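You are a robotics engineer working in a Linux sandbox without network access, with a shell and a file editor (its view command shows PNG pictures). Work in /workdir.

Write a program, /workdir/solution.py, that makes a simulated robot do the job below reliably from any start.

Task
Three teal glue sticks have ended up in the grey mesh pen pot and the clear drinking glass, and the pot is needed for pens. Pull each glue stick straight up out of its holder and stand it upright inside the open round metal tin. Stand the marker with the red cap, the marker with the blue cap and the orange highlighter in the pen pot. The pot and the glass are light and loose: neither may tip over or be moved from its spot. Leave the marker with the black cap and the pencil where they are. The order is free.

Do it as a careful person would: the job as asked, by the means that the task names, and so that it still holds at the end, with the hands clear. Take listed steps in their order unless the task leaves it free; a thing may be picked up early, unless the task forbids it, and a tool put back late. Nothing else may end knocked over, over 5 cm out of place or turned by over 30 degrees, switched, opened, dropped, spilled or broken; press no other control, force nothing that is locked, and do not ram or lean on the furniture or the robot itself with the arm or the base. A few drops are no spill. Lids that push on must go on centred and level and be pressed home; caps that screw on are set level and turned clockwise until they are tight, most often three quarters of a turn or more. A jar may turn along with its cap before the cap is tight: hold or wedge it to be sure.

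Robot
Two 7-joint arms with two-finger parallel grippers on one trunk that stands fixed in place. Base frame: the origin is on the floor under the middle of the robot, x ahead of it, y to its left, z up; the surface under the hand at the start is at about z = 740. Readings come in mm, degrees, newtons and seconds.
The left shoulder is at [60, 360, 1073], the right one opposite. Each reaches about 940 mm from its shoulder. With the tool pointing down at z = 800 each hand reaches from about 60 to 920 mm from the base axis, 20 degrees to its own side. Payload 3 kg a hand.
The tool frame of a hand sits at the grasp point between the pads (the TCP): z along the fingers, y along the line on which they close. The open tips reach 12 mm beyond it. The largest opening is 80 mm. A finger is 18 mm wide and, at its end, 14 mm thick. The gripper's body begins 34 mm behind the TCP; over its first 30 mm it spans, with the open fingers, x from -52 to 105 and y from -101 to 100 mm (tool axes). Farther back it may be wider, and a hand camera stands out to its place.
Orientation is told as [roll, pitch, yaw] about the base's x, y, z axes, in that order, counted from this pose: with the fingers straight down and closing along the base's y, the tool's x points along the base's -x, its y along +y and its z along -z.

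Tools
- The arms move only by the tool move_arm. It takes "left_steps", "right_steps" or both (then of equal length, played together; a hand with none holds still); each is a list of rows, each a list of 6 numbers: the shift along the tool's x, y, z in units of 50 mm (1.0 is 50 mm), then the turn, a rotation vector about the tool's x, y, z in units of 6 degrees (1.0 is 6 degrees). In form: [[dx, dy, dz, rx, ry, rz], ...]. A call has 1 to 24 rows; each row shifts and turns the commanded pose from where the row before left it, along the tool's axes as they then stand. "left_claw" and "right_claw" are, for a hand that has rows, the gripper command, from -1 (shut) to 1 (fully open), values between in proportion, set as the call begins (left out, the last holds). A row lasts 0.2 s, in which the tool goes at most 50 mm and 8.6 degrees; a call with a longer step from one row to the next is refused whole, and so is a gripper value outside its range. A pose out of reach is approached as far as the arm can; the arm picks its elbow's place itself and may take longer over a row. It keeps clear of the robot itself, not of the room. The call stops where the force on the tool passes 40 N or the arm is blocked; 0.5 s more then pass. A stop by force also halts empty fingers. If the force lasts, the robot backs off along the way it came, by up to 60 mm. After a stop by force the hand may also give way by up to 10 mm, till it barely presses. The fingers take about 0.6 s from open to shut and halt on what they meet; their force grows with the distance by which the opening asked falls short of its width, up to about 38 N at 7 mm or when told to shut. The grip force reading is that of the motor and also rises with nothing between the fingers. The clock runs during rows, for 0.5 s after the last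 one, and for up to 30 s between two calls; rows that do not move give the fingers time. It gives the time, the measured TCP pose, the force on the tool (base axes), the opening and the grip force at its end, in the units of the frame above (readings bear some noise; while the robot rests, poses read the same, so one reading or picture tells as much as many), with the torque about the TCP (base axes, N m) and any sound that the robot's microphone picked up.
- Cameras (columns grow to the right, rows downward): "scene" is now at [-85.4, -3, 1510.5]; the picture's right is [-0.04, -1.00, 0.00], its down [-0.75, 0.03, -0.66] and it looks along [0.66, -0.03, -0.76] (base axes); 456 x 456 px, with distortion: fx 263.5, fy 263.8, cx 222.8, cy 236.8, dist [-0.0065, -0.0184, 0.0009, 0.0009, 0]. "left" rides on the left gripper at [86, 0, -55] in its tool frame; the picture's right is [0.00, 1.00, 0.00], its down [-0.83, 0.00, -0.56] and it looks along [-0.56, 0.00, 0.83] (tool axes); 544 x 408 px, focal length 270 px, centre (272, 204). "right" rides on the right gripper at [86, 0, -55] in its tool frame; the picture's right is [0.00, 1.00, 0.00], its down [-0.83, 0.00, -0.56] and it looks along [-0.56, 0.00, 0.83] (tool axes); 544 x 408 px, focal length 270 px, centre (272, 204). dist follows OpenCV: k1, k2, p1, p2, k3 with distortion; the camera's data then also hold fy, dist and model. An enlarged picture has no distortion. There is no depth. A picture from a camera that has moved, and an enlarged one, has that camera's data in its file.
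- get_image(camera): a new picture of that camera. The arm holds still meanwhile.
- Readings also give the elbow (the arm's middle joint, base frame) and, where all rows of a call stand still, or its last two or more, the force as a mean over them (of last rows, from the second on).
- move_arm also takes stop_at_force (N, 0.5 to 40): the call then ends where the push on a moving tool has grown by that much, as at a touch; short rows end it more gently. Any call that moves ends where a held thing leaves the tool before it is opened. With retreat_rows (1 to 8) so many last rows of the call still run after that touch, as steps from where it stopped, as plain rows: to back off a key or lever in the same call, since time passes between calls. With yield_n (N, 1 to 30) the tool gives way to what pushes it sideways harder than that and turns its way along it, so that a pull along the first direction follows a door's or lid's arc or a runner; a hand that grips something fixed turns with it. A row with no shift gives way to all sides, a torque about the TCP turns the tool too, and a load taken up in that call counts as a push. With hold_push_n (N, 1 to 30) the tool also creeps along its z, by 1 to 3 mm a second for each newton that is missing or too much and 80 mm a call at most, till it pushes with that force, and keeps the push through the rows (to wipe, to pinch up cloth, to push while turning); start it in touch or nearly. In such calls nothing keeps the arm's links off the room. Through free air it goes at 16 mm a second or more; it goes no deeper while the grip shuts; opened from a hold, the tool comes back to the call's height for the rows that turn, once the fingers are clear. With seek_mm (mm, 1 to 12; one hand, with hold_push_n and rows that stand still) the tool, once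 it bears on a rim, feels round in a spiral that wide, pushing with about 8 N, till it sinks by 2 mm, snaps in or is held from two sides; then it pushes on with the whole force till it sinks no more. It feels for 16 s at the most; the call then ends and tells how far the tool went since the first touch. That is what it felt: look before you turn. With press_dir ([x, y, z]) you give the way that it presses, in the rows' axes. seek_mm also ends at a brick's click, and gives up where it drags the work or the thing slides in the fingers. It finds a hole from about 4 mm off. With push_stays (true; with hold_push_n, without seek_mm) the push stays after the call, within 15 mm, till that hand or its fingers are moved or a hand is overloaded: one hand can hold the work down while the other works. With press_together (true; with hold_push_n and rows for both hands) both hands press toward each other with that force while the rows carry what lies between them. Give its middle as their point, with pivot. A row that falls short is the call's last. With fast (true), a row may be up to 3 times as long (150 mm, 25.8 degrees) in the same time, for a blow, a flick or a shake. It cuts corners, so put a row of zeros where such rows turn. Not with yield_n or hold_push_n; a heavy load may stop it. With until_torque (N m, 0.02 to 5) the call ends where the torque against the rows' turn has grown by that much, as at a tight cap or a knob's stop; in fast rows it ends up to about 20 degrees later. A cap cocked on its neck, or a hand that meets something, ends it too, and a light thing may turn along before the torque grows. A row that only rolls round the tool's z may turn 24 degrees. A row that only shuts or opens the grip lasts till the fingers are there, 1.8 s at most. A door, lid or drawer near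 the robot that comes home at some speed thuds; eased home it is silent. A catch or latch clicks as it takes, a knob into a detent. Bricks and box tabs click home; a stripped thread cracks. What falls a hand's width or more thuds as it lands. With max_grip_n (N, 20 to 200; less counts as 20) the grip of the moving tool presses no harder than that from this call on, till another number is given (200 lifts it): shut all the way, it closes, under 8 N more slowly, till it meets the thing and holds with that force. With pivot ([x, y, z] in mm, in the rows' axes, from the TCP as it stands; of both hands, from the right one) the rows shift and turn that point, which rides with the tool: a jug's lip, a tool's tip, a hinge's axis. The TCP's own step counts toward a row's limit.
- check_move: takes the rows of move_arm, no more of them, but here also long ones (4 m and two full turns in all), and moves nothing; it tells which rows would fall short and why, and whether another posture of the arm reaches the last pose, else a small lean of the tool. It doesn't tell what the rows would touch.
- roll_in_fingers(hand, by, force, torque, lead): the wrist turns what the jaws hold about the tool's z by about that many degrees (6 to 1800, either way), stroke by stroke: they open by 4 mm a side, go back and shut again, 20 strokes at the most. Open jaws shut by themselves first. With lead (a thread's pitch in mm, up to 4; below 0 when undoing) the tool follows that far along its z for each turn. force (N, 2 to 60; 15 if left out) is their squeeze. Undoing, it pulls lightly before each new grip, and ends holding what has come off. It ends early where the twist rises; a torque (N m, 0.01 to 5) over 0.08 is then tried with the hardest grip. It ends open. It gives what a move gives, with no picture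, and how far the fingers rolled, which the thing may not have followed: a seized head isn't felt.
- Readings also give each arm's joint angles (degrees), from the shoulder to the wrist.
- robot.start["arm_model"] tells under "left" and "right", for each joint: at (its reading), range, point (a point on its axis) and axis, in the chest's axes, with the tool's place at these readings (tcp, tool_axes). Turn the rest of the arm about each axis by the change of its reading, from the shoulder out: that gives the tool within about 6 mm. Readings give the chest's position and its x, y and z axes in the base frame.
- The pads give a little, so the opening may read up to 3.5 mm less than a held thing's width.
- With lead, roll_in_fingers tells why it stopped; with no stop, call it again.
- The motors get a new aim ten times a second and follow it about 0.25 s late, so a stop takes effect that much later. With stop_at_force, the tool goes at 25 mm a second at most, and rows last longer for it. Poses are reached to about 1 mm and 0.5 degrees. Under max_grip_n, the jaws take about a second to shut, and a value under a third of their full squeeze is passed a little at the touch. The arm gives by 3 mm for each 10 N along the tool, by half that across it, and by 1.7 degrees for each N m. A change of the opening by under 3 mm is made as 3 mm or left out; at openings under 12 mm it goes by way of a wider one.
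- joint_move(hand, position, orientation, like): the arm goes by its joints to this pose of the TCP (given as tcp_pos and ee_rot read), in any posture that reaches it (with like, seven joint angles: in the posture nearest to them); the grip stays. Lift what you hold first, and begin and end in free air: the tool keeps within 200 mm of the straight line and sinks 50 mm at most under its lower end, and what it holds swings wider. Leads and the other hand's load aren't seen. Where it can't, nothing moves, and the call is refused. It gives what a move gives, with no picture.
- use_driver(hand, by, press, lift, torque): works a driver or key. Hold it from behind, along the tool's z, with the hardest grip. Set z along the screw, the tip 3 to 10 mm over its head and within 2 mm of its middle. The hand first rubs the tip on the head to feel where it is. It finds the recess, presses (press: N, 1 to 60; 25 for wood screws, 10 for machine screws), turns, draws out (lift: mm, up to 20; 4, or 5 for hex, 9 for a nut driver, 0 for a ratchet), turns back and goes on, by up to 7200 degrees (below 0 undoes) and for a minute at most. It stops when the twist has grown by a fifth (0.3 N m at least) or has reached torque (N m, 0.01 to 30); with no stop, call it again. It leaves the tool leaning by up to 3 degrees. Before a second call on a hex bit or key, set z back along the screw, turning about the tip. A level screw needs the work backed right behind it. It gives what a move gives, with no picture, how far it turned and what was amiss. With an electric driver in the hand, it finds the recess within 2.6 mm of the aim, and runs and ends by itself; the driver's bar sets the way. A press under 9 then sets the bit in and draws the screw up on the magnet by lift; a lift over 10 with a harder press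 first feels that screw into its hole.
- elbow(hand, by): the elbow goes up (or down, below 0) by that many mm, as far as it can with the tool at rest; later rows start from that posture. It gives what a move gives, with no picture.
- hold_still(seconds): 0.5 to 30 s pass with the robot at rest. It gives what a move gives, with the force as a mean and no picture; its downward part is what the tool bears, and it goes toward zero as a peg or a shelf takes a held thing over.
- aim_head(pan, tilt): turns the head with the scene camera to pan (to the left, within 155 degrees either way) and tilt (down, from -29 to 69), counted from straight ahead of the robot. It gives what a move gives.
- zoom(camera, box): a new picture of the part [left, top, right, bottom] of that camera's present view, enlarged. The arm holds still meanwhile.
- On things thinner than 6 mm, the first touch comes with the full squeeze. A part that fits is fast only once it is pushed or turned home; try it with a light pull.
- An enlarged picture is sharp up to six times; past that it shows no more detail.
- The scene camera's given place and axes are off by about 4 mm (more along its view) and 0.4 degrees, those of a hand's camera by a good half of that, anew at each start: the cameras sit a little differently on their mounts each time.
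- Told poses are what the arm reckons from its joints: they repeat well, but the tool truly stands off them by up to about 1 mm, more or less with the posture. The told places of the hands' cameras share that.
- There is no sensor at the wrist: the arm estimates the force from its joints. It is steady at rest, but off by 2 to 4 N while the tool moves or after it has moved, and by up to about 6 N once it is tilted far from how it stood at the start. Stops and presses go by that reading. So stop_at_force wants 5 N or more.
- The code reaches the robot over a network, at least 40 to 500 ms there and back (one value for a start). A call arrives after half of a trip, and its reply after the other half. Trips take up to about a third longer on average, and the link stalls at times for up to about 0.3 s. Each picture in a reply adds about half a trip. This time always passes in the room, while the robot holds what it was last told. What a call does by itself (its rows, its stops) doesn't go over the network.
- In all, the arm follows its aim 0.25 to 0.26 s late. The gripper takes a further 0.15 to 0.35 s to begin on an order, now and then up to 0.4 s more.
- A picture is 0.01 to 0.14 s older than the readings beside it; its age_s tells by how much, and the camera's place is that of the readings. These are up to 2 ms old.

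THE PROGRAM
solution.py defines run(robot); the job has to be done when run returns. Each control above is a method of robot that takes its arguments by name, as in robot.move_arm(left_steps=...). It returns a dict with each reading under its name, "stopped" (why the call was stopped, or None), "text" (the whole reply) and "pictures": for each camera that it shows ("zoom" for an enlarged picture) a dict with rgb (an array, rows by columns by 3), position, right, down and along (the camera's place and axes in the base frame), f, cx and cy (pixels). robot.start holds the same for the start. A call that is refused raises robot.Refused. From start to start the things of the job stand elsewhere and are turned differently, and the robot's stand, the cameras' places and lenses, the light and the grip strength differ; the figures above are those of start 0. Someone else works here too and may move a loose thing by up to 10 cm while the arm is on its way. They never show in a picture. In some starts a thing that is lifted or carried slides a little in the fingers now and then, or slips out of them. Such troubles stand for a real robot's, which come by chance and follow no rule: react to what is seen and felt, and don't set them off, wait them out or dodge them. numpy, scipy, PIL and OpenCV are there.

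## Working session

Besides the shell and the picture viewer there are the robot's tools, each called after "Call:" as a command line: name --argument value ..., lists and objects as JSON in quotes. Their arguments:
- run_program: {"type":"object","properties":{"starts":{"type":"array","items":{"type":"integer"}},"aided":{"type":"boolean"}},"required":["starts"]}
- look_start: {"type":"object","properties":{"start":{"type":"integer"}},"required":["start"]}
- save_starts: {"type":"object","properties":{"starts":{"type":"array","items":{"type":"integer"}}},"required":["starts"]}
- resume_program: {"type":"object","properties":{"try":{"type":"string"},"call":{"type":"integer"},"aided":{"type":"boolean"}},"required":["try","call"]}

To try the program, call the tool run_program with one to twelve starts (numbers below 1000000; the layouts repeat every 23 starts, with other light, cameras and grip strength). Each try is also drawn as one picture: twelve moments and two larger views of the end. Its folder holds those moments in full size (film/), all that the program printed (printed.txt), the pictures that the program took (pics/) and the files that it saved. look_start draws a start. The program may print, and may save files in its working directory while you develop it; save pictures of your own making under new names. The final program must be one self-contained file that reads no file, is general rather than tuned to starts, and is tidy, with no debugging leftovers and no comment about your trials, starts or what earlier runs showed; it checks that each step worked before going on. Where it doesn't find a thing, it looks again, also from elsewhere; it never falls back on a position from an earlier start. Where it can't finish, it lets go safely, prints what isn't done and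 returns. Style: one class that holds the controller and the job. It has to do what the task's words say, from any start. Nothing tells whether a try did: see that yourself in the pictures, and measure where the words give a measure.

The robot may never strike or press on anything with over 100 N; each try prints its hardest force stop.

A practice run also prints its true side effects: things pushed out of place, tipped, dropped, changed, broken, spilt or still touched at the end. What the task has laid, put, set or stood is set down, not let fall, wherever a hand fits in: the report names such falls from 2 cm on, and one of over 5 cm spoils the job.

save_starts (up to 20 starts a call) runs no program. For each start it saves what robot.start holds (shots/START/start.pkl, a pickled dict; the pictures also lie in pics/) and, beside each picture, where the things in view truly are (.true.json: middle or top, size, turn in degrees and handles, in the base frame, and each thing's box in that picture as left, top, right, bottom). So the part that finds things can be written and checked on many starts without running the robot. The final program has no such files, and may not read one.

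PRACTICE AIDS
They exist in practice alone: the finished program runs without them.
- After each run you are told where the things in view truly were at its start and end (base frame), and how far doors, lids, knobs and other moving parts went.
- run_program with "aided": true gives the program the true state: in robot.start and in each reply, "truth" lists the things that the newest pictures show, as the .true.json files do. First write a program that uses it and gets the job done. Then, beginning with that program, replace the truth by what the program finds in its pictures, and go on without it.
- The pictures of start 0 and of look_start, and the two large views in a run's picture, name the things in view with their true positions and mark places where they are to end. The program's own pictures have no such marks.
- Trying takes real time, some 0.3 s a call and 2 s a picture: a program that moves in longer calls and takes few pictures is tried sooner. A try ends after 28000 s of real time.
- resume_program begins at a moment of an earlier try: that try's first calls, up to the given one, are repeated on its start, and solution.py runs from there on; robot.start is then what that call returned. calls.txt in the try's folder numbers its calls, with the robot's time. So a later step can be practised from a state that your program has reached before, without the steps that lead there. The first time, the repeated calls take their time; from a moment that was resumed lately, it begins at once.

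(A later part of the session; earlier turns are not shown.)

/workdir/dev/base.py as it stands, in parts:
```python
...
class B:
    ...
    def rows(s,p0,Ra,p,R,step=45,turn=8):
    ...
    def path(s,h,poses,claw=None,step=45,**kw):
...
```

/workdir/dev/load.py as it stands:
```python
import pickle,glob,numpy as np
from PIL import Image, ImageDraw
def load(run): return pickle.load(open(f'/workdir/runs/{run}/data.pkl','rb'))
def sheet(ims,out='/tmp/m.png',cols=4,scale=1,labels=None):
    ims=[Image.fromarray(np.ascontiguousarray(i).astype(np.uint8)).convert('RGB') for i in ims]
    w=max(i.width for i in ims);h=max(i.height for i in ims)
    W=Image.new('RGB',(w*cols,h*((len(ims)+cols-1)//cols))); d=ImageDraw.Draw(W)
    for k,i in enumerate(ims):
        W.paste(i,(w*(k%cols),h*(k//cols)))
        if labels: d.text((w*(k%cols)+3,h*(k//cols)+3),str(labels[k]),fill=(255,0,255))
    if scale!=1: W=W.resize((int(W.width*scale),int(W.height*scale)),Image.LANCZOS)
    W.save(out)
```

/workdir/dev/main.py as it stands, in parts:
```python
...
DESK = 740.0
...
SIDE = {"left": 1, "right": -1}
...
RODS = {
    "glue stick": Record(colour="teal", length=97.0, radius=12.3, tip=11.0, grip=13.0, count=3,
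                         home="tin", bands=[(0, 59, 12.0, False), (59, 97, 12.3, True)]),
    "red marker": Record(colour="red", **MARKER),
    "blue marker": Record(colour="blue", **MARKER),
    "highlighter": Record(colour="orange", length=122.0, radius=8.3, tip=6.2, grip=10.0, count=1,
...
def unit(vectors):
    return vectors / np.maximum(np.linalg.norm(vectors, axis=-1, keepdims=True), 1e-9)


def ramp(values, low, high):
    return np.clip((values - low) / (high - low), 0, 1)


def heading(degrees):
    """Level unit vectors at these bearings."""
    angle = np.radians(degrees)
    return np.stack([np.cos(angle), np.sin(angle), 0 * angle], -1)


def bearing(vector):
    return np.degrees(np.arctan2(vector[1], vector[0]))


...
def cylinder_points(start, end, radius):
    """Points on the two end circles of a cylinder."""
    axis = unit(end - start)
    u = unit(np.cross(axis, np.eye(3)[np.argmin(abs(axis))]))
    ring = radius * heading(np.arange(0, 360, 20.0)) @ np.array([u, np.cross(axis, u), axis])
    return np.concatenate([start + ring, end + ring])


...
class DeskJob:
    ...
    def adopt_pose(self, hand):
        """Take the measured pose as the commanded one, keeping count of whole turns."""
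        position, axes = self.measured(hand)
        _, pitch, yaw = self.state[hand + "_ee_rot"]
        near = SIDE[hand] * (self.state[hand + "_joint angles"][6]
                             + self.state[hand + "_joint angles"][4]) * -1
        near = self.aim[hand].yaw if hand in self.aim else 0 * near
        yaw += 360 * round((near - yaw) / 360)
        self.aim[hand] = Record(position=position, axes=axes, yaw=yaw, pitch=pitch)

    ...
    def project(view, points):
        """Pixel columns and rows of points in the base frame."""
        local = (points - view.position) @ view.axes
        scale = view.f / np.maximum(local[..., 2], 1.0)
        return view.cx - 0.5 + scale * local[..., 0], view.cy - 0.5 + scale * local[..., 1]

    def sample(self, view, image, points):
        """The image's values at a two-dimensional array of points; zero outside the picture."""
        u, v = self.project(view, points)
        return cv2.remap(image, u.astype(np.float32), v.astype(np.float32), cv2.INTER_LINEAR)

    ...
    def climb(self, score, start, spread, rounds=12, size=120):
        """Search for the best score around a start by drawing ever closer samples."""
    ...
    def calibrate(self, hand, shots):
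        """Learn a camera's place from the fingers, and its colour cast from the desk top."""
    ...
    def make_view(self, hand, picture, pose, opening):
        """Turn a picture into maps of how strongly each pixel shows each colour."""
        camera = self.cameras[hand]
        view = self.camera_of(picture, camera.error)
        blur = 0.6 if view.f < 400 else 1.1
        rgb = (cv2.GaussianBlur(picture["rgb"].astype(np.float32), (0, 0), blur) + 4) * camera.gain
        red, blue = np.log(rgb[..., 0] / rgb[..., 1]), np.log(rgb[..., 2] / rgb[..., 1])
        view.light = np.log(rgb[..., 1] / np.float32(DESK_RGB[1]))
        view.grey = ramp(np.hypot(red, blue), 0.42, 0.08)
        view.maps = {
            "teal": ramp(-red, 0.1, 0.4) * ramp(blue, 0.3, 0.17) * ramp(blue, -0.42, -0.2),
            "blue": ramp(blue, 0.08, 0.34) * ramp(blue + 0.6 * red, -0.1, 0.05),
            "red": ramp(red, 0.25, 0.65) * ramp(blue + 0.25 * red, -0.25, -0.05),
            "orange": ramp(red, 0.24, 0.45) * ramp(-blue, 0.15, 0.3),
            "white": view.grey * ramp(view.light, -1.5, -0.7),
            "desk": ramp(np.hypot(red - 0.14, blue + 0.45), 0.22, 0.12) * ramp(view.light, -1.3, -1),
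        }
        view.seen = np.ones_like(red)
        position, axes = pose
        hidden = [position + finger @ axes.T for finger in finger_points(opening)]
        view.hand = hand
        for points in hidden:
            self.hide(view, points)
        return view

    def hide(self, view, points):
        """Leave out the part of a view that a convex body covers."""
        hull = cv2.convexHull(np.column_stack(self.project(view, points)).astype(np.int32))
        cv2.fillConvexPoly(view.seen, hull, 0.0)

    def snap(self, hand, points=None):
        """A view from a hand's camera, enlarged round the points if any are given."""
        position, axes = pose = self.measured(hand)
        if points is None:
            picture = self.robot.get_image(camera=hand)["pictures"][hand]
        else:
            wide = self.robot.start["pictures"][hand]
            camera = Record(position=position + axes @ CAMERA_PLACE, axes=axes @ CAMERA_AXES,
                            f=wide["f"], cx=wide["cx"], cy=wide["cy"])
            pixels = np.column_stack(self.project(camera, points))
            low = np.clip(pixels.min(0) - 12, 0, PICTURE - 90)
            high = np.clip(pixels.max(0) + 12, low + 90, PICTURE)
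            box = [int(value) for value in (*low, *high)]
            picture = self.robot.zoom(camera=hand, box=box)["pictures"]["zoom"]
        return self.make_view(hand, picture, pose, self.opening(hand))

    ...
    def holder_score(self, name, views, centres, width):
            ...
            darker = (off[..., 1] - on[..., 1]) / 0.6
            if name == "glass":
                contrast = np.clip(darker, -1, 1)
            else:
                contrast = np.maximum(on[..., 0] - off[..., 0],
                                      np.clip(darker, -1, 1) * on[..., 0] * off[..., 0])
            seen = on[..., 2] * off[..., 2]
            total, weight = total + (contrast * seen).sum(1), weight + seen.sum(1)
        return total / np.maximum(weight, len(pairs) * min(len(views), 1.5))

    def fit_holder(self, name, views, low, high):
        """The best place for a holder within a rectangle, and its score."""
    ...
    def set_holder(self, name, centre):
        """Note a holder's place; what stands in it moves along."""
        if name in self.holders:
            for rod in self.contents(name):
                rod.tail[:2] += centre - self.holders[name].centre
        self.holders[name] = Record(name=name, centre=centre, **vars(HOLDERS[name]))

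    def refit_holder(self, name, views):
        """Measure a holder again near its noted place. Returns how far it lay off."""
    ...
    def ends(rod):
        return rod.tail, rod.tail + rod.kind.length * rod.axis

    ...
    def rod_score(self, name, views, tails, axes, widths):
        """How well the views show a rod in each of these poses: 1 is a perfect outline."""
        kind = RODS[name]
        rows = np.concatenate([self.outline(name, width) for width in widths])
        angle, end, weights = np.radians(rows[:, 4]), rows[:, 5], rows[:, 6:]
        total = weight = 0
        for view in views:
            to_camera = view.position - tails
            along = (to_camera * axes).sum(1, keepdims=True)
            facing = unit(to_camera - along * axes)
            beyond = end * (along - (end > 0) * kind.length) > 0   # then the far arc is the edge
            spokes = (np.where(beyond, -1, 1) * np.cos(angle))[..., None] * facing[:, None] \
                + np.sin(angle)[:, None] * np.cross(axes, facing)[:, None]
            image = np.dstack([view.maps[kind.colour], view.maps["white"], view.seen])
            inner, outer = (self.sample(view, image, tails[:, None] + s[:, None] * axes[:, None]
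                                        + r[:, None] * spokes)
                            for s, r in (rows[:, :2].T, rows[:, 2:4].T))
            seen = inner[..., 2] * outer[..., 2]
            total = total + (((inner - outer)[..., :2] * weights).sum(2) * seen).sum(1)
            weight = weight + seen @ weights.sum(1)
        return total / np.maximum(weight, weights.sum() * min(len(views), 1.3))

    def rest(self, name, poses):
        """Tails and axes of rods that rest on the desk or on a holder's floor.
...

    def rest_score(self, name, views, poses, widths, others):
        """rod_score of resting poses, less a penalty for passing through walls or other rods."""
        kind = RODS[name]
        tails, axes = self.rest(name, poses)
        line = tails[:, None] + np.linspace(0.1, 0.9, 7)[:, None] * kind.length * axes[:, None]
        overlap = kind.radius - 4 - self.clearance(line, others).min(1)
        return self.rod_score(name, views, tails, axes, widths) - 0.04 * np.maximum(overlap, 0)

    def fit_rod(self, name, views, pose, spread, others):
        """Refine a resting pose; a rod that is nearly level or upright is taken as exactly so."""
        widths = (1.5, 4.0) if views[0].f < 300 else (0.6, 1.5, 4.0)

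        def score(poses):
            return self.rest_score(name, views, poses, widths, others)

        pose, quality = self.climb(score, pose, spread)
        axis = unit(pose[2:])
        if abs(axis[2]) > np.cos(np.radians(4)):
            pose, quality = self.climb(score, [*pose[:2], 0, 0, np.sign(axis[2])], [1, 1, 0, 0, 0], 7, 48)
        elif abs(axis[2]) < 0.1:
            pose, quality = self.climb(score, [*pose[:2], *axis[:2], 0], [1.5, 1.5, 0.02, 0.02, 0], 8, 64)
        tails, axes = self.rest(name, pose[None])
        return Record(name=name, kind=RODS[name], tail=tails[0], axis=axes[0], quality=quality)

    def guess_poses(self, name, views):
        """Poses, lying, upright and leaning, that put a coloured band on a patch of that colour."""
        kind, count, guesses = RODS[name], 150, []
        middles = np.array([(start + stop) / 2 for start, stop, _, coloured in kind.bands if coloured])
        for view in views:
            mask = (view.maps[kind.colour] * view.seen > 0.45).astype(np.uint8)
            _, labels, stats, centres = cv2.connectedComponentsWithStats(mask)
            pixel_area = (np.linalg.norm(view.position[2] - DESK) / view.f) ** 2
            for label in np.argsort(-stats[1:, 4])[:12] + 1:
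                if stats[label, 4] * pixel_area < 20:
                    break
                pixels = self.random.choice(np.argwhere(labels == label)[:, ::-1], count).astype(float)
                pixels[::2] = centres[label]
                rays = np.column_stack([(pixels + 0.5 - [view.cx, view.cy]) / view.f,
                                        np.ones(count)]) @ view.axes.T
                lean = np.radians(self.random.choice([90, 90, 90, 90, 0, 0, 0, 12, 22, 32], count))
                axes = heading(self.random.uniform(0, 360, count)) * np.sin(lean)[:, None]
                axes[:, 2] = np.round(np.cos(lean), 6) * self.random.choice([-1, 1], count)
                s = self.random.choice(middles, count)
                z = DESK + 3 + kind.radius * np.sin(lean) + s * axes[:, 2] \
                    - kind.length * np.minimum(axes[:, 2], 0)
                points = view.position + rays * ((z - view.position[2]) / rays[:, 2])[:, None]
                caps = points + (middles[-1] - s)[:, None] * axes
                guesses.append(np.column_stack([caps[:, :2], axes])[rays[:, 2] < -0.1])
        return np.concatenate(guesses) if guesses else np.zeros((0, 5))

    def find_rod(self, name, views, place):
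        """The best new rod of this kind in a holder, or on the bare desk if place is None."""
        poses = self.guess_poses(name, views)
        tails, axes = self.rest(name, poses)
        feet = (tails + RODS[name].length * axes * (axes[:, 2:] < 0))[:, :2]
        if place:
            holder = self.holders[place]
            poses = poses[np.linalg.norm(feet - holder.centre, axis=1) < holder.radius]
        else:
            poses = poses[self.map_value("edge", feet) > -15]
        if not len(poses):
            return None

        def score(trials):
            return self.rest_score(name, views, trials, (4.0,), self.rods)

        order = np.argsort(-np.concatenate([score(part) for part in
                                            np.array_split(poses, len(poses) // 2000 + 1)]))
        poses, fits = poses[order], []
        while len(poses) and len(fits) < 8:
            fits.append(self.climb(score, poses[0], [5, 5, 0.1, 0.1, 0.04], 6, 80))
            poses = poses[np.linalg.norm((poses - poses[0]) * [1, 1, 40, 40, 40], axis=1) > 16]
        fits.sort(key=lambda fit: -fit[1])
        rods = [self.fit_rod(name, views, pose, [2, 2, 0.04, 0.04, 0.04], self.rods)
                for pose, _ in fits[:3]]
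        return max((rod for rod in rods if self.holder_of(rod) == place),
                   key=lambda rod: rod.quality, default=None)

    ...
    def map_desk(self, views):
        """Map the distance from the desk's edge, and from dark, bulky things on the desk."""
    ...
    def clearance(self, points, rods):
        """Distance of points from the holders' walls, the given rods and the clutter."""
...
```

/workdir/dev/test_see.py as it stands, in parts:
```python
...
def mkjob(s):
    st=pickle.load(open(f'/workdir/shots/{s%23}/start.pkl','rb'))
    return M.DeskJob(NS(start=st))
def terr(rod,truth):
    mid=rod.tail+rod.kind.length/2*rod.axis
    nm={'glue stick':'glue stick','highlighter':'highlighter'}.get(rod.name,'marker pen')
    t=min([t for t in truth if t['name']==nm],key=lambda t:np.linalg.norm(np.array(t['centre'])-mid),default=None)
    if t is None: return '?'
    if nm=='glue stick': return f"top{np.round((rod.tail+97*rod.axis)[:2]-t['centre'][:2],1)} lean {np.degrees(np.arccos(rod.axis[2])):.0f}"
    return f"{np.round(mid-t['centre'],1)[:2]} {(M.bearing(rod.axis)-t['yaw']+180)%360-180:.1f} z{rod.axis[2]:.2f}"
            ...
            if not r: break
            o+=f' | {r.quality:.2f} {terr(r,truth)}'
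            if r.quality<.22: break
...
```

View /tmp/m.png

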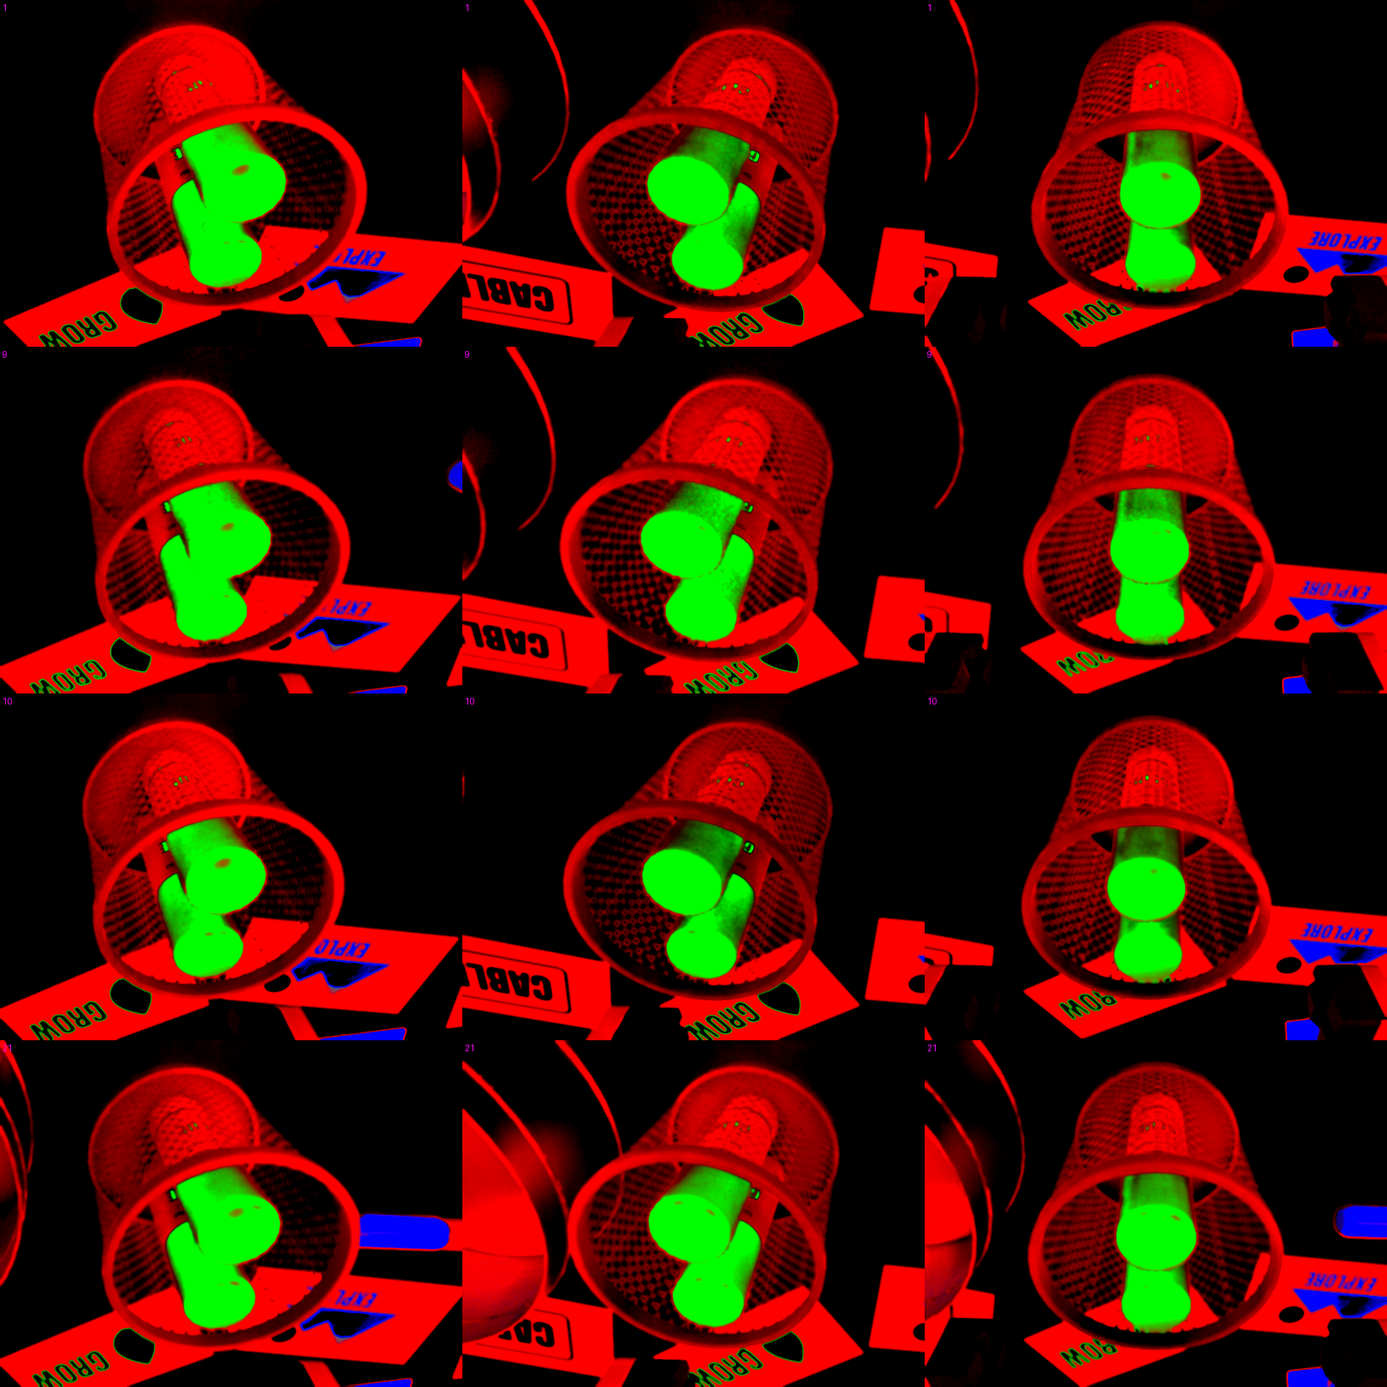

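```bash
cd /workdir/dev; python3 - <<'E'
s=open('main.py').read()
s=s.replace('''        near = SIDE[hand] * (self.state[hand + "_joint angles"][6]
                             + self.state[hand + "_joint angles"][4]) * -1
        near = self.aim[hand].yaw if hand in self.aim else 0 * near
        yaw += 360 * round((near - yaw) / 360)
''','''        if hand in self.aim:
            yaw += 360 * round((self.aim[hand].yaw - yaw) / 360)
''')
s=s.replace('''"teal": ramp(-red, 0.1, 0.4) * ramp(blue, 0.3, 0.17) * ramp(blue, -0.42, -0.2),''','''"teal": ramp(-red, 0.04, 0.26) * ramp(blue + 0.1 * red, 0.2, 0.08) * ramp(blue, -0.5, -0.3),''')
s=s.replace('''            inner, outer = (self.sample(view, image, tails[:, None] + s[:, None] * axes[:, None]
                                        + r[:, None] * spokes)
                            for s, r in (rows[:, :2].T, rows[:, 2:4].T))
            seen = inner[..., 2] * outer[..., 2]
            total = total + (((inner - outer)[..., :2] * weights).sum(2) * seen).sum(1)
            weight = weight + seen @ weights.sum(1)
        return total / np.maximum(weight, weights.sum() * min(len(views), 1.3))
''','''            inner, outer = (self.sample(view, image, tails[:, None] + s[:, None] * axes[:, None]
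                                        + r[:, None] * spokes)
                            for s, r in (rows[:, :2].T, rows[:, 2:4].T))
            seen = inner[..., 2] * outer[..., 2]
            total = total + (((inner - outer)[..., :2] * weights).sum(2) * seen).sum(1)
            weight = weight + (weights.sum(2) * seen).sum(1)
        return total / np.maximum(weight, weights.sum((1, 2)) * min(len(views), 1.3))
''')
s=s.replace('''        angle, end, weights = np.radians(rows[:, 4]), rows[:, 5], rows[:, 6:]
''','''        angle, end = np.radians(rows[:, 4]), rows[:, 5]
        weights = np.tile(rows[:, 6:], (len(tails), 1, 1))
        pot, line = self.holders["pot"], tails[:, None] + rows[:, :1] * axes[:, None]
        weights[..., 1] *= (np.linalg.norm(line[..., :2] - pot.centre, axis=2) > pot.radius) \\
            | (line[..., 2] > DESK + pot.height)       # white does not show against the mesh
''')
a=s.index('    def fit_rod'); b=s.index('    def guess_poses')
s=s[:a]+'''    def fit_rod(self, name, views, pose, spread, others):
        """Refine a resting pose. The rod is taken as upright or level unless it clearly leans."""
        widths = (1.5, 4.0) if views[0].f < 300 else (0.6, 1.5, 4.0)

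        def score(poses):
            return self.rest_score(name, views, poses, widths, others)

        pose, quality = self.climb(score, pose, spread)
        axis = unit(pose[2:])
        if abs(axis[2]) > 0.7:
            plain = self.climb(score, [*pose[:2], 0, 0, np.sign(axis[2])], [3, 3, 0, 0, 0], 8, 48)
        else:
            plain = self.climb(score, [*pose[:2], *axis[:2], 0], [2, 2, 0.02, 0.02, 0], 8, 64)
        self.dbg = (round(quality,2), round(plain[1],2), round(np.degrees(np.arccos(abs(axis[2])))))
        if plain[1] > quality - 0.05:
            pose, quality = plain
        tails, axes = self.rest(name, pose[None])
        return Record(name=name, kind=RODS[name], tail=tails[0], axis=axes[0], quality=quality, dbg=self.dbg)

'''+s[b:]
s=s.replace('''        poses = self.guess_poses(name, views)
''','''        views = self.without(views, self.rods)
        poses = self.guess_poses(name, views)
''')
s=s.replace('''    def snap(self''','''    def without(self, views, rods):
        """Copies of the views that leave out what these rods cover."""
        views = [Record(**{**vars(view), "seen": view.seen.copy()}) for view in views]
        for view, rod in product(views, rods):
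            self.hide(view, cylinder_points(*self.ends(rod), rod.kind.radius + 0.5))
        return views

    def snap(self''')
open('main.py','w').write(s)
t=open('test_see.py').read()
t=t.replace("o+=f' | {r.quality:.2f} {terr(r,truth)}'","o+=f' | {r.quality:.2f} {terr(r,truth)} {[float(x) for x in r.dbg]}'")
open('test_see.py','w').write(t)
E
(python3 test_see.py 1 9 10 21 2 > /tmp/a.txt &  python3 test_see.py 4 7 15 18 19 > /tmp/b.txt; wait); cat /tmp/a.txt /tmp/b.txt
```

```text
1: tin [ 0.2 -0.7] 0.71; pot [-0.4 -0.9] 0.61; glass [1.6 0.1] 0.41;  1.9
   desk: glue 0.44 top[ 322.9 -243.9] lean 90; (next 0.00) red  0.81 [ 2.1 -1.2] -0.1 z0.03; (next 0.14) blue 0.78 [ 0.1 -1.7] -0.4 z0.00; (next 0.27) high 0.80 [ 1.4 -0.9] 0.7 z0.00; (next 0.34)  7.0
   pot: [ 0.1 -0.4] 0.78; [-0.8  0.1] 0.86; [ 0.5 -1.4] 0.71;  | 0.64 top[ 0.  -0.1] lean 0 [0.64, 0.64, 1.0] | 0.62 top[-1.9 -2. ] lean 21 [0.62, 0.49, 21.0] | 0.06 top[  0.2 -23.5] lean 180 [0.1, 0.06, 20.0] 8.2
   glass: [-1.2 -0.2] 0.53; [ 1.5 -0.1] 0.50;  | 0.67 top[0.3 0.1] lean 0 [0.68, 0.67, 1.0] 9.0
   tin: [-0.1 -0.3] 0.64; [ 1.  -0.3] 0.73;  9.1
9: tin [-1.7 -1.9] 0.58; pot [-2.1 -1.6] 0.59; glass [-0.8 -1.7] 0.21;  1.7
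   desk: red  0.79 [-0.9  0.2] -0.0 z0.00; (next 0.08) blue 0.76 [-0.6 -0.2] -0.5 z0.00; (next 0.26) high 0.82 [-1.8 -1.2] 0.0 z0.00; (next 0.34)  6.3
   pot: [-0.1  0.4] 0.65; [ 0.6 -0.5] 0.69; [-1.5 -0.3] 0.80;  | 0.62 top[ 0.  -0.2] lean 0 [0.63, 0.62, 3.0] | 0.56 top[ 0.8 -0.5] lean 0 [0.58, 0.56, 15.0] 7.5
   glass: [-1.4 -0.6] 0.50; [-1.6 -1.1] 0.53;  | 0.67 top[-0.1 -0.5] lean 0 [0.68, 0.67, 1.0] 8.3
   tin: [-1.3 -1.6] 0.60; [ 0.6 -0.2] 0.70;  8.6
10: tin [-1.4 -1.8] 0.63; pot [-0.9 -1.9] 0.56; glass [-2.5 -1. ] 0.44;  1.8
   desk: red  0.81 [-0.4 -0.6] -0.6 z0.00; (next 0.14) blue 0.71 [ 3.  -1.3] -1.7 z0.00; (next 0.24) high 0.78 [ 2.  -0.6] 0.2 z0.00; (next 0.32)  7.4
   pot: [-0.5 -1.2] 0.80; [-0.8 -1.5] 0.84; [ 1.2 -0.5] 0.72;  | 0.59 top[-0.5 -1.5] lean 0 [0.6, 0.59, 1.0] | 0.58 top[-1.4 -2.4] lean 19 [0.58, 0.49, 19.0] | 0.06 top[ -0.6 -24.6] lean 180 [0.11, 0.06, 19.0] 9.0
   glass: [-2.1 -0.6] 0.52; [ 0.1 -1.4] 0.52;  | 0.67 top[-1.3 -0.5] lean 0 [0.67, 0.67, 1.0] 10.0
   tin: [-1.4 -0.4] 0.62; [-0.5 -2.5] 0.73;  10.2
21: tin [-2.5  0.4] 0.56; pot [ 0.2 -0.4] 0.45; glass [-1.9 -0.6] 0.23;  2.3
   desk: red  0.78 [-1.2 -0.9] -0.6 z0.00; (next 0.06) blue 0.65 [1.2 1.3] 0.3 z0.00; (next 0.26) high 0.78 [-1.   0.3] -0.1 z0.00; (next 0.34)  7.8
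   pot: [-0.2 -1.1] 0.74; [-0.4 -1.3] 0.81; [-0.2  0. ] 0.73;  | 0.65 top[ 0.2 -1.1] lean 0 [0.59, 0.65, 14.0] | 0.63 top[-1.6  0.6] lean 21 [0.63, 0.51, 21.0] | 0.14 top[ 4.1 22. ] lean 157 [0.14, 0.08, 23.0] 9.2
   glass: [-0.7 -1.3] 0.54; [-2.1 -1. ] 0.51;  | 0.66 top[-0.4 -1.4] lean 0 [0.66, 0.66, 0.0] 10.2
   tin: [-0.6 -1.9] 0.57; [-0.5 -1.1] 0.68;  10.5
2: tin [1.6 0.2] 0.64; pot [0.4 0.6] 0.56; glass [-0.4  0.9] 0.48;  2.1
   desk: red  0.59 [2.2 2.8] 0.3 z0.00; (next 0.10) blue 0.77 [0.9 3. ] -0.3 z0.00; (next 0.33) high 0.81 [0.2 1.3] -0.5 z0.00; (next 0.32)  8.2
   pot: [-0.9  0.3] 0.73; [-0.6 -0.7] 0.83; [0.2 0.1] 0.72;  | 0.63 top[-1.   0.3] lean 0 [0.64, 0.63, 1.0] | 0.51 top[-1.8 -1.8] lean 18 [0.51, 0.42, 18.0] 9.8
   glass: [-0.7 -0.5] 0.57; [-1.9 -0.8] 0.54;  | 0.70 top[-0.2 -0.3] lean 0 [0.7, 0.7, 1.0] 10.8
   tin: [1.  0.2] 0.66; [ 0.8 -0.7] 0.78;  10.9
4: tin [-0.7 -1.7] 0.63; pot [-0.5 -2. ] 0.59; glass [ 0.2 -0.5] 0.46;  1.8
   desk: red  0.69 [ 0.2 -3.3] -0.5 z0.03; (next 0.10) blue 0.69 [ 0.  -2.5] -0.6 z0.00; (next 0.26) high 0.82 [-0.5 -1.5] -0.1 z0.00; (next 0.32)  6.3
   pot: [-0.7 -0.1] 0.79; [-0.6 -0.5] 0.78; [ 0.2 -0.9] 0.69;  | 0.63 top[-0.6 -0.1] lean 0 [0.63, 0.63, 1.0] | 0.63 top[-2.6 -1.6] lean 21 [0.63, 0.52, 21.0] | 0.07 top[ -1.5 -23.9] lean 180 [0.12, 0.07, 19.0] 7.4
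   glass: [-1.8 -0.4] 0.51; [-1.9 -0. ] 0.48;  | 0.67 top[-0.  -0.3] lean 0 [0.68, 0.67, 1.0] 8.1
   tin: [ 0.1 -1.1] 0.64; [ 0.9 -0.4] 0.73;  8.3
7: tin [-0.3 -0.8] 0.65; pot [-0.7 -1. ] 0.58; glass [-0.3 -0.1] 0.43;  1.6
   desk: glue 0.46 top[ 311.8 -139.9] lean 90; (next 0.00) red  0.67 [-0.9 -1. ] -1.0 z0.00; (next 0.07) blue 0.73 [1.5 0.6] -0.3 z0.00; (next 0.30) high 0.80 [ 0.1 -0.4] 0.5 z0.00; (next 0.32)  6.7
   pot: [-0.1 -0.6] 0.78; [-0.5 -0.3] 0.82; [ 0.2 -0.1] 0.70;  | 0.64 top[-0.5 -0.5] lean 0 [0.65, 0.64, 1.0] | 0.62 top[-2.  -2.1] lean 21 [0.62, 0.52, 21.0] | 0.12 top[  1.9 -20.5] lean 160 [0.12, 0.06, 20.0] 7.9
   glass: [ 0.1 -0.5] 0.52; [ 1.4 -0.2] 0.50;  | 0.68 top[ 0.  -0.3] lean 0 [0.69, 0.68, 1.0] 8.7
   tin: [ 0.7 -0.9] 0.69; [ 0.8 -0.6] 0.77;  8.9
15: tin [ 1.2 -0.5] 0.65; pot [-0.9 -0.5] 0.59; glass [-0.2 -1.1] 0.54;  1.7
   desk: red  0.71 [-1.  -0.8] -0.2 z0.00; (next 0.09) blue 0.79 [-1.1  0.9] -0.6 z0.00; (next 0.24) high 0.84 [-0.9  1.7] 0.0 z0.00; (next 0.33)  6.6
   pot: [-0.1  0. ] 0.77; [-0.2  0. ] 0.80; [-1.  1.] 0.78;  | 0.63 top[-0.2  0.2] lean 0 [0.63, 0.63, 1.0] | 0.59 top[-2.1  1.8] lean 20 [0.59, 0.5, 20.0] | 0.15 top[ 1.1 20.6] lean 163 [0.15, 0.09, 17.0] 8.2
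   glass: [ 0.1 -0.2] 0.52; [-1.4  0.1] 0.52;  | 0.67 top[-0.2 -0.2] lean 0 [0.68, 0.67, 1.0] 9.2
   tin: [ 1.2 -0.8] 0.68; [ 1.2 -1. ] 0.76;  9.4
18: tin [ 0.8 -1.3] 0.59; pot [-0.  -0.1] 0.60; glass [ 0.1 -0.6] 0.29;  2.1
   desk: red  0.78 [1.6 0.9] -0.7 z0.00; (next 0.09) blue 0.80 [0.9 1.8] -0.1 z0.00; (next 0.24) high 0.82 [ 0.6 -0.1] -0.0 z0.00; (next 0.33)  8.0
   pot: [ 0.3 -0.1] 0.71; [0.1 0.3] 0.76; [-0.2 -0.2] 0.75;  | 0.59 top[0.1 0.4] lean 0 [0.61, 0.59, 1.0] | 0.60 top[-1.1 -1.1] lean 17 [0.6, 0.52, 17.0] | 0.08 top[  1.1 -22.7] lean 180 [0.1, 0.08, 16.0] 9.3
   glass: [-1.3 -0.1] 0.52; [-1.3  0.6] 0.49;  | 0.65 top[ 0.1 -0.1] lean 0 [0.66, 0.65, 0.0] 10.2
   tin: [-0.5 -0.6] 0.61; [1.3 0.6] 0.71;  10.4
19: tin [ 1.4 -1.4] 0.65; pot [-1.1 -0.2] 0.62; glass [ 0.3 -1.3] 0.39;  2.1
   desk: red  0.79 [0.7 0.6] -0.7 z0.00; (next 0.12) blue 0.74 [0.5 1.2] 0.3 z0.00; (next 0.25) high 0.86 [-0.9 -0.2] -0.2 z0.00; (next 0.32)  8.5
   pot: [-0.9  0.3] 0.71; [-0.8 -0.4] 0.83; [-0.7 -0.3] 0.77;  | 0.56 top[-1.   0.2] lean 0 [0.57, 0.56, 2.0] | 0.56 top[-2.   1.7] lean 20 [0.56, 0.47, 20.0] | 0.13 top[ 3.1 20.2] lean 161 [0.13, 0.07, 19.0] 10.0
   glass: [-0.3  0.6] 0.43; [-1.8 -0.1] 0.52;  | 0.64 top[0.5 0.7] lean 0 [0.64, 0.64, 0.0] 11.0
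   tin: [-0.8 -1.2] 0.64; [ 0.8 -1.5] 0.72;  11.2
```

```bash
cd /workdir/dev; cat >> load.py <<'E'
import cv2
def draw(J,view,rgb,rods,col=(255,0,255)):
    import main as M
    im=np.ascontiguousarray(np.clip(rgb,0,255).astype(np.uint8)).copy()
    for r in rods:
        for a,b,rad,c in r.kind.bands:
            P=M.cylinder_points(r.tail+a*r.axis,r.tail+b*r.axis,rad)
            h=cv2.convexHull((np.column_stack(J.project(view,P))*16).astype(np.int32))
            cv2.polylines(im,[h],True,col,1,cv2.LINE_AA,4)
    return im
E
cat > /tmp/v.py <<'E'
import sys; sys.path.insert(0,'/workdir/dev')
from test_see import *
ims=[];L=[]
for s in (1,21):
    D=load(f'009_start{s}'); J=mkjob(s)
    for h in M.SIDE: J.calibrate(h,[(d['pic'],d['pose']) for d in D if d['hand']==h and d['tag'] in('start','survey')])
    V=lambda tag,h=None:[J.make_view(d['hand'],d['pic'],d['pose'],d['w']) for d in D if d['tag']==tag and h in(None,d['hand'])]
    sv=V('survey'); J.map_desk(sv)
    for n in ('tin','pot','glass'):
        c,q=J.fit_holder(n,sv,(440,-520),(860,400)); J.set_holder(n,c)
    vs=V('pot','right')[:2]; J.refit_holder('pot',vs)
    for k in range(2): J.rods.append(J.find_rod('glue stick',vs,'pot'))
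    r=J.rods[1]; up=NS(kind=r.kind,tail=np.array([*J.holders['pot'].centre+[15,0],744]),axis=M.UP)
    for v,d in zip(vs,[d for d in D if d['tag']=='pot' and d['hand']=='right']):
        ims.append(draw(J,v,draw(J,v,d['pic']['rgb']*2.0,J.rods),[up],(255,255,0)))
        ims.append(draw(J,v,draw(J,v,np.dstack([v.maps['teal']*200]*3),J.rods),[up],(255,255,0)))
sheet(ims,cols=2,scale=1.2)
E
python3 /tmp/v.py
```

```text
(no output)
```

View /tmp/m.png

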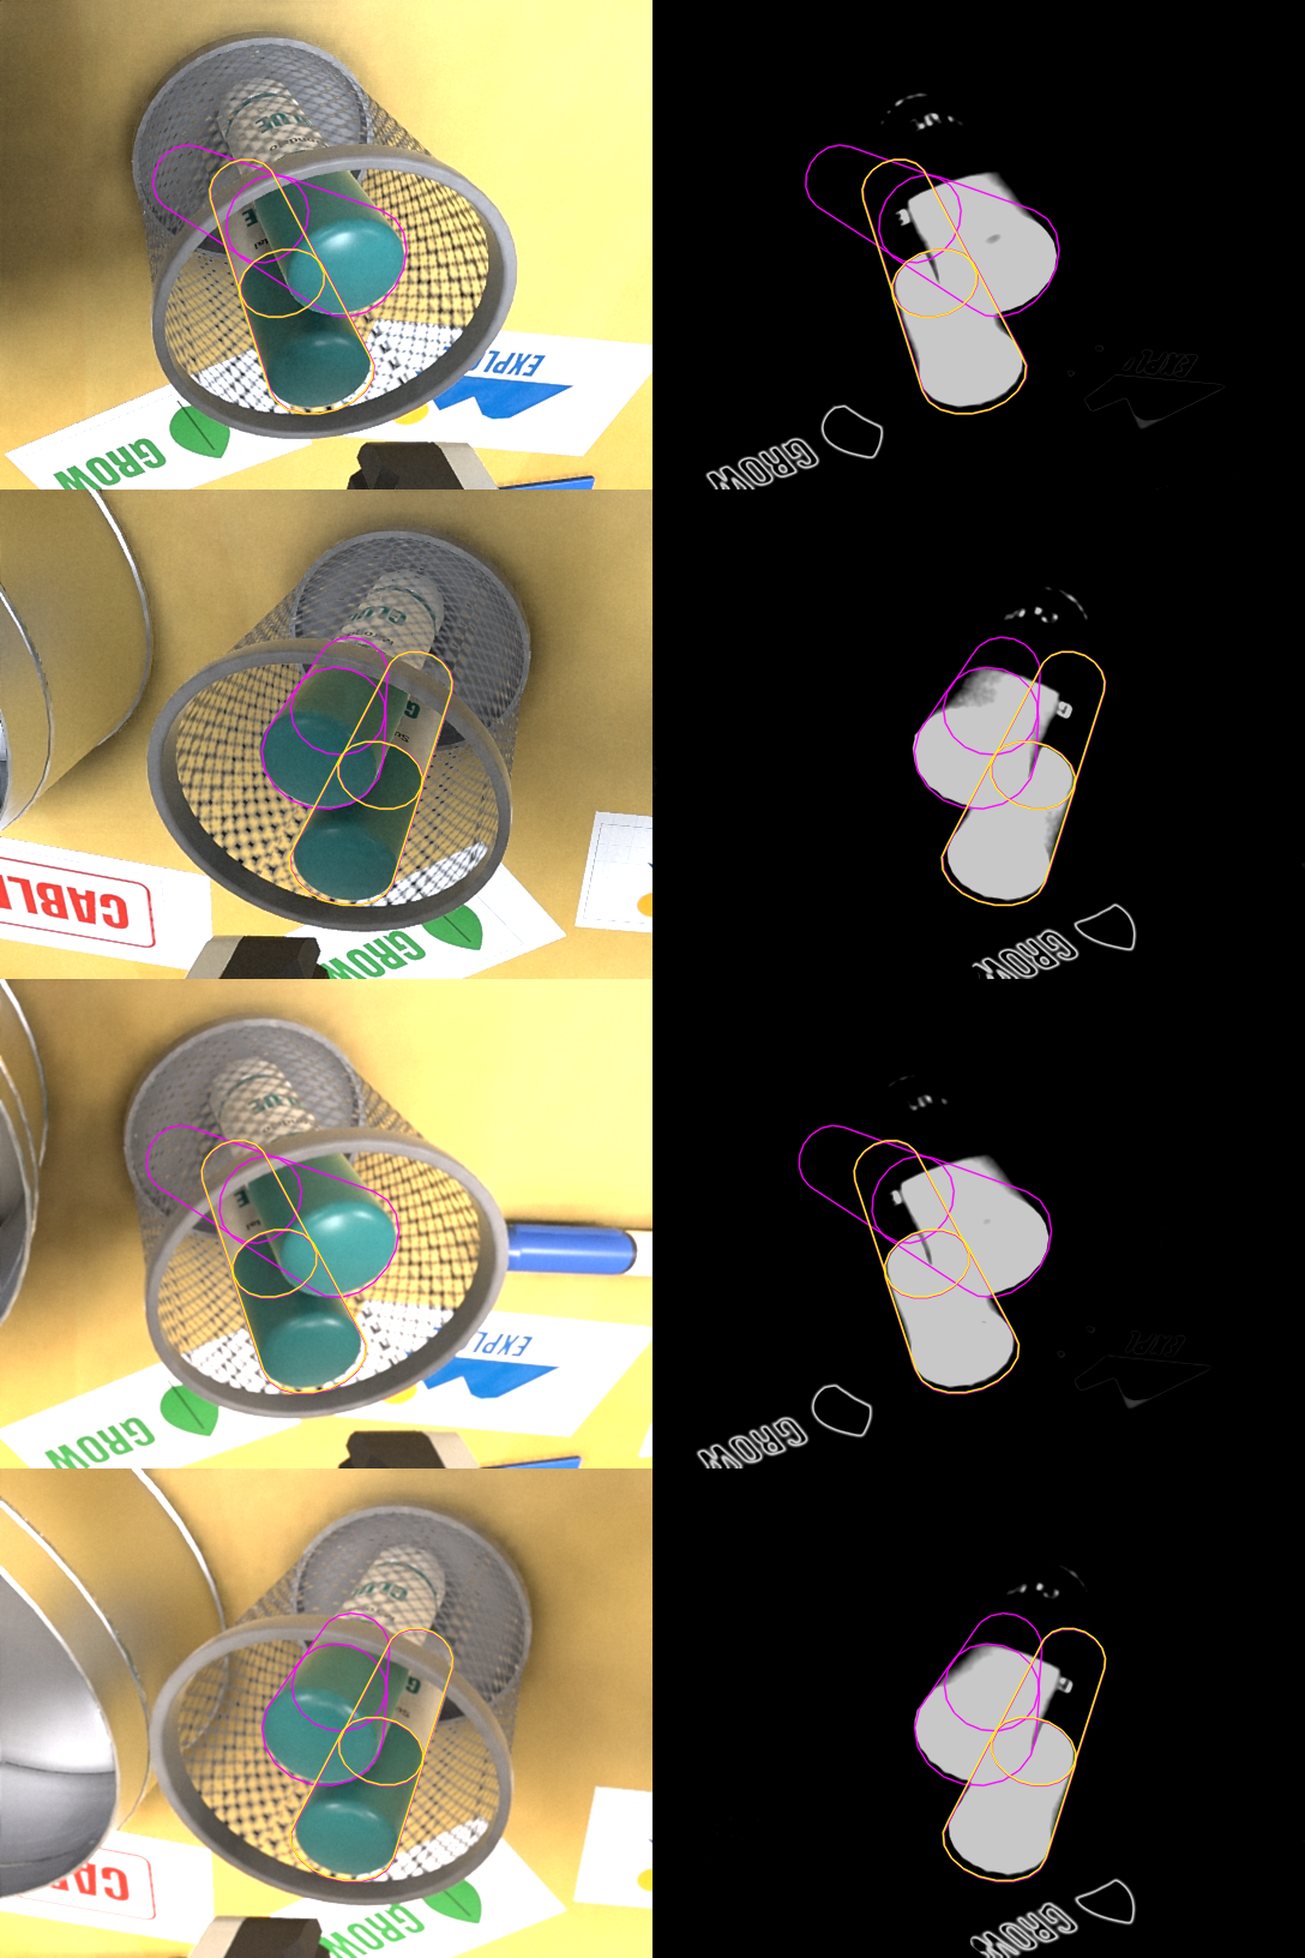

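```bash
cd /workdir/dev; python3 - <<'E'
s=open('main.py').read()
a=s.index('    def rest_score'); b=s.index('    def fit_rod')
s=s[:a]+'''    def rest_score(self, name, views, poses, widths, others):
        """rod_score of resting poses, less penalties for passing through things or leaning on air."""
        kind = RODS[name]
        tails, axes = self.rest(name, poses)
        line = tails[:, None] + np.linspace(0.08, 0.92, 8)[:, None] * kind.length * axes[:, None]
        gaps = self.clearance(line, others) - kind.radius
        prop = np.where(axes[:, 2] > 0, gaps[:, 4:].min(1), gaps[:, :4].min(1))
        leaning = ramp(np.linalg.norm(axes[:, :2], axis=1), 0.04, 0.12) * ramp(abs(axes[:, 2]), 0.08, 0.2)
        return self.rod_score(name, views, tails, axes, widths) \\
            - 0.04 * np.maximum(-4 - gaps.min(1), 0) - 0.15 * leaning * ramp(prop, 3, 8)

'''+s[b:]
s=s.replace('''        """Copies of the views that leave out what these rods cover."""
        views = [Record(**{**vars(view), "seen": view.seen.copy()}) for view in views]
        for view, rod in product(views, rods):
            self.hide(view, cylinder_points(*self.ends(rod), rod.kind.radius + 0.5))
        return views
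''','''        """Copies of the views that leave out these rods' colour and the pot's near rim."""
        views = [Record(**{**vars(view), "seen": view.seen.copy()}) for view in views]
        pot = self.holders["pot"]
        rim = np.append(pot.centre, DESK + pot.height - 2.5)
        for view in views:
            arc = rim + 38 * heading(bearing(view.position - rim) + np.arange(-70, 71, 14))
            for start, end in zip(arc, arc[1:]):
                self.hide(view, cylinder_points(start, end, 3.2))
            for rod in rods:
                for start, stop, radius, coloured in rod.kind.bands:
                    if coloured:
                        self.hide(view, cylinder_points(rod.tail + start * rod.axis,
                                                        rod.tail + stop * rod.axis, radius + 0.5))
        return views
''')
s=s.replace("min(len(views), 1.3))","min(len(views), 1.5))")
open('main.py','w').write(s)
E
(python3 test_see.py 1 9 10 21 2 > /tmp/a.txt &  python3 test_see.py 4 7 15 18 19 > /tmp/b.txt; wait); cat /tmp/a.txt /tmp/b.txt | grep -E "desk:|pot:"
```

```text
   desk: red  0.81 [ 2.3 -1.2] -0.1 z0.03; (next 0.13) blue 0.78 [ 0.2 -1.7] -0.4 z0.00; (next 0.27) high 0.80 [ 1.4 -1. ] 0.7 z0.00; (next 0.35)  8.3
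   pot: [ 0.1 -0.4] 0.78; [-0.9  0.1] 0.86; [ 0.5 -1.4] 0.71;  | 0.64 top[ 0.  -0.1] lean 0 [0.64, 0.64, 1.0] | 0.55 top[ 0.2 -0.4] lean 0 [0.55, 0.55, 0.0] 9.6
   desk: red  0.79 [-0.9  0.2] -0.0 z0.00; (next 0.06) blue 0.76 [-0.5 -0.2] -0.5 z0.00; (next 0.26) high 0.82 [-1.8 -1.2] -0.0 z0.00; (next 0.34)  8.4
   pot: [-0.1  0.4] 0.65; [ 0.6 -0.5] 0.69; [-1.5 -0.3] 0.80;  | 0.62 top[-0.1 -0.3] lean 0 [0.63, 0.62, 2.0] | 0.58 top[ 0.7 -0.7] lean 0 [0.58, 0.58, 0.0] 10.0
   desk: red  0.81 [-0.4 -0.6] -0.6 z0.00; (next 0.14) blue 0.71 [ 3.  -1.3] -1.7 z0.00; (next 0.24) high 0.78 [ 1.9 -0.6] 0.2 z0.00; (next 0.32)  8.1
   pot: [-0.5 -1.2] 0.79; [-0.8 -1.4] 0.84; [ 1.3 -0.5] 0.72;  | 0.59 top[-0.5 -1.5] lean 0 [0.6, 0.59, 1.0] | 0.54 top[ 0.2 -1.2] lean 0 [0.55, 0.54, 1.0] 9.5
   desk: red  0.78 [-1.2 -0.9] -0.6 z0.00; (next 0.06) blue 0.66 [1.4 1.1] 0.3 z0.00; (next 0.26) high 0.78 [-1.1  0.4] -0.2 z0.00; (next 0.33)  7.7
   pot: [-0.2 -1.1] 0.74; [-0.4 -1.3] 0.81; [-0.2  0. ] 0.73;  | 0.65 top[ 0.2 -1.1] lean 0 [0.66, 0.65, 0.0] | 0.58 top[ 0.5 -1.3] lean 0 [0.58, 0.58, 0.0] 9.0
   desk: red  0.63 [2.2 2.6] 0.3 z0.00; (next 0.10) blue 0.77 [0.9 3. ] -0.2 z0.00; (next 0.33) high 0.81 [0.2 1.3] -0.5 z0.00; (next 0.32)  8.3
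   pot: [-0.9  0.3] 0.73; [-0.6 -0.7] 0.83; [0.2 0.1] 0.72;  | 0.63 top[-0.9  0.3] lean 0 [0.64, 0.63, 1.0] | 0.49 top[ 0.1 -0.2] lean 0 [0.49, 0.49, 0.0] 9.7
   desk: red  0.69 [ 0.2 -3.3] -0.5 z0.03; (next 0.10) blue 0.69 [ 0.  -2.5] -0.6 z0.00; (next 0.26) high 0.82 [-0.5 -1.4] -0.1 z0.00; (next 0.32)  8.3
   pot: [-0.7 -0.1] 0.79; [-0.6 -0.4] 0.78; [ 0.2 -0.9] 0.69;  | 0.63 top[-0.6 -0. ] lean 0 [0.63, 0.63, 0.0] | 0.58 top[-0.3 -0.1] lean 0 [0.58, 0.58, 0.0] 9.8
   desk: red  0.67 [-0.9 -1. ] -1.0 z0.00; (next 0.07) blue 0.73 [1.5 0.6] -0.3 z0.00; (next 0.30) high 0.80 [ 0.1 -0.4] 0.4 z0.00; (next 0.32)  7.9
   pot: [-0.1 -0.6] 0.78; [-0.5 -0.3] 0.82; [ 0.2 -0.1] 0.70;  | 0.64 top[-0.5 -0.5] lean 0 [0.65, 0.64, 1.0] | 0.58 top[ 0.2 -0.5] lean 0 [0.58, 0.58, 0.0] 9.5
   desk: red  0.71 [-1.  -0.7] -0.2 z0.00; (next 0.10) blue 0.79 [-1.1  0.9] -0.6 z0.00; (next 0.24) high 0.84 [-0.8  1.6] -0.1 z0.00; (next 0.33)  8.3
   pot: [-0.1  0. ] 0.77; [-0.2  0. ] 0.80; [-1.  1.] 0.78;  | 0.63 top[-0.2  0.2] lean 0 [0.63, 0.63, 1.0] | 0.56 top[ 0.3 -0. ] lean 0 [0.51, 0.56, 8.0] 9.7
   desk: red  0.78 [1.6 0.9] -0.7 z0.00; (next 0.07) blue 0.80 [0.8 1.8] -0.1 z0.00; (next 0.24) high 0.82 [ 0.7 -0.1] 0.1 z0.00; (next 0.33)  8.1
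   pot: [ 0.3 -0.1] 0.71; [0.  0.3] 0.76; [-0.2 -0.2] 0.75;  | 0.59 top[0.1 0.4] lean 0 [0.61, 0.59, 1.0] | 0.55 top[0.5 0.2] lean 0 [0.55, 0.55, 0.0] 9.5
   desk: red  0.79 [0.7 0.6] -0.7 z0.00; (next 0.12) blue 0.74 [0.6 1.2] 0.3 z0.00; (next 0.21) high 0.86 [-0.8 -0.2] -0.1 z0.00; (next 0.32)  8.6
   pot: [-0.9  0.3] 0.71; [-0.9 -0.4] 0.83; [-0.7 -0.3] 0.77;  | 0.56 top[-1.   0.2] lean 0 [0.49, 0.56, 25.0] | 0.52 top[0.1 0.1] lean 0 [0.53, 0.52, 1.0] 10.0
```

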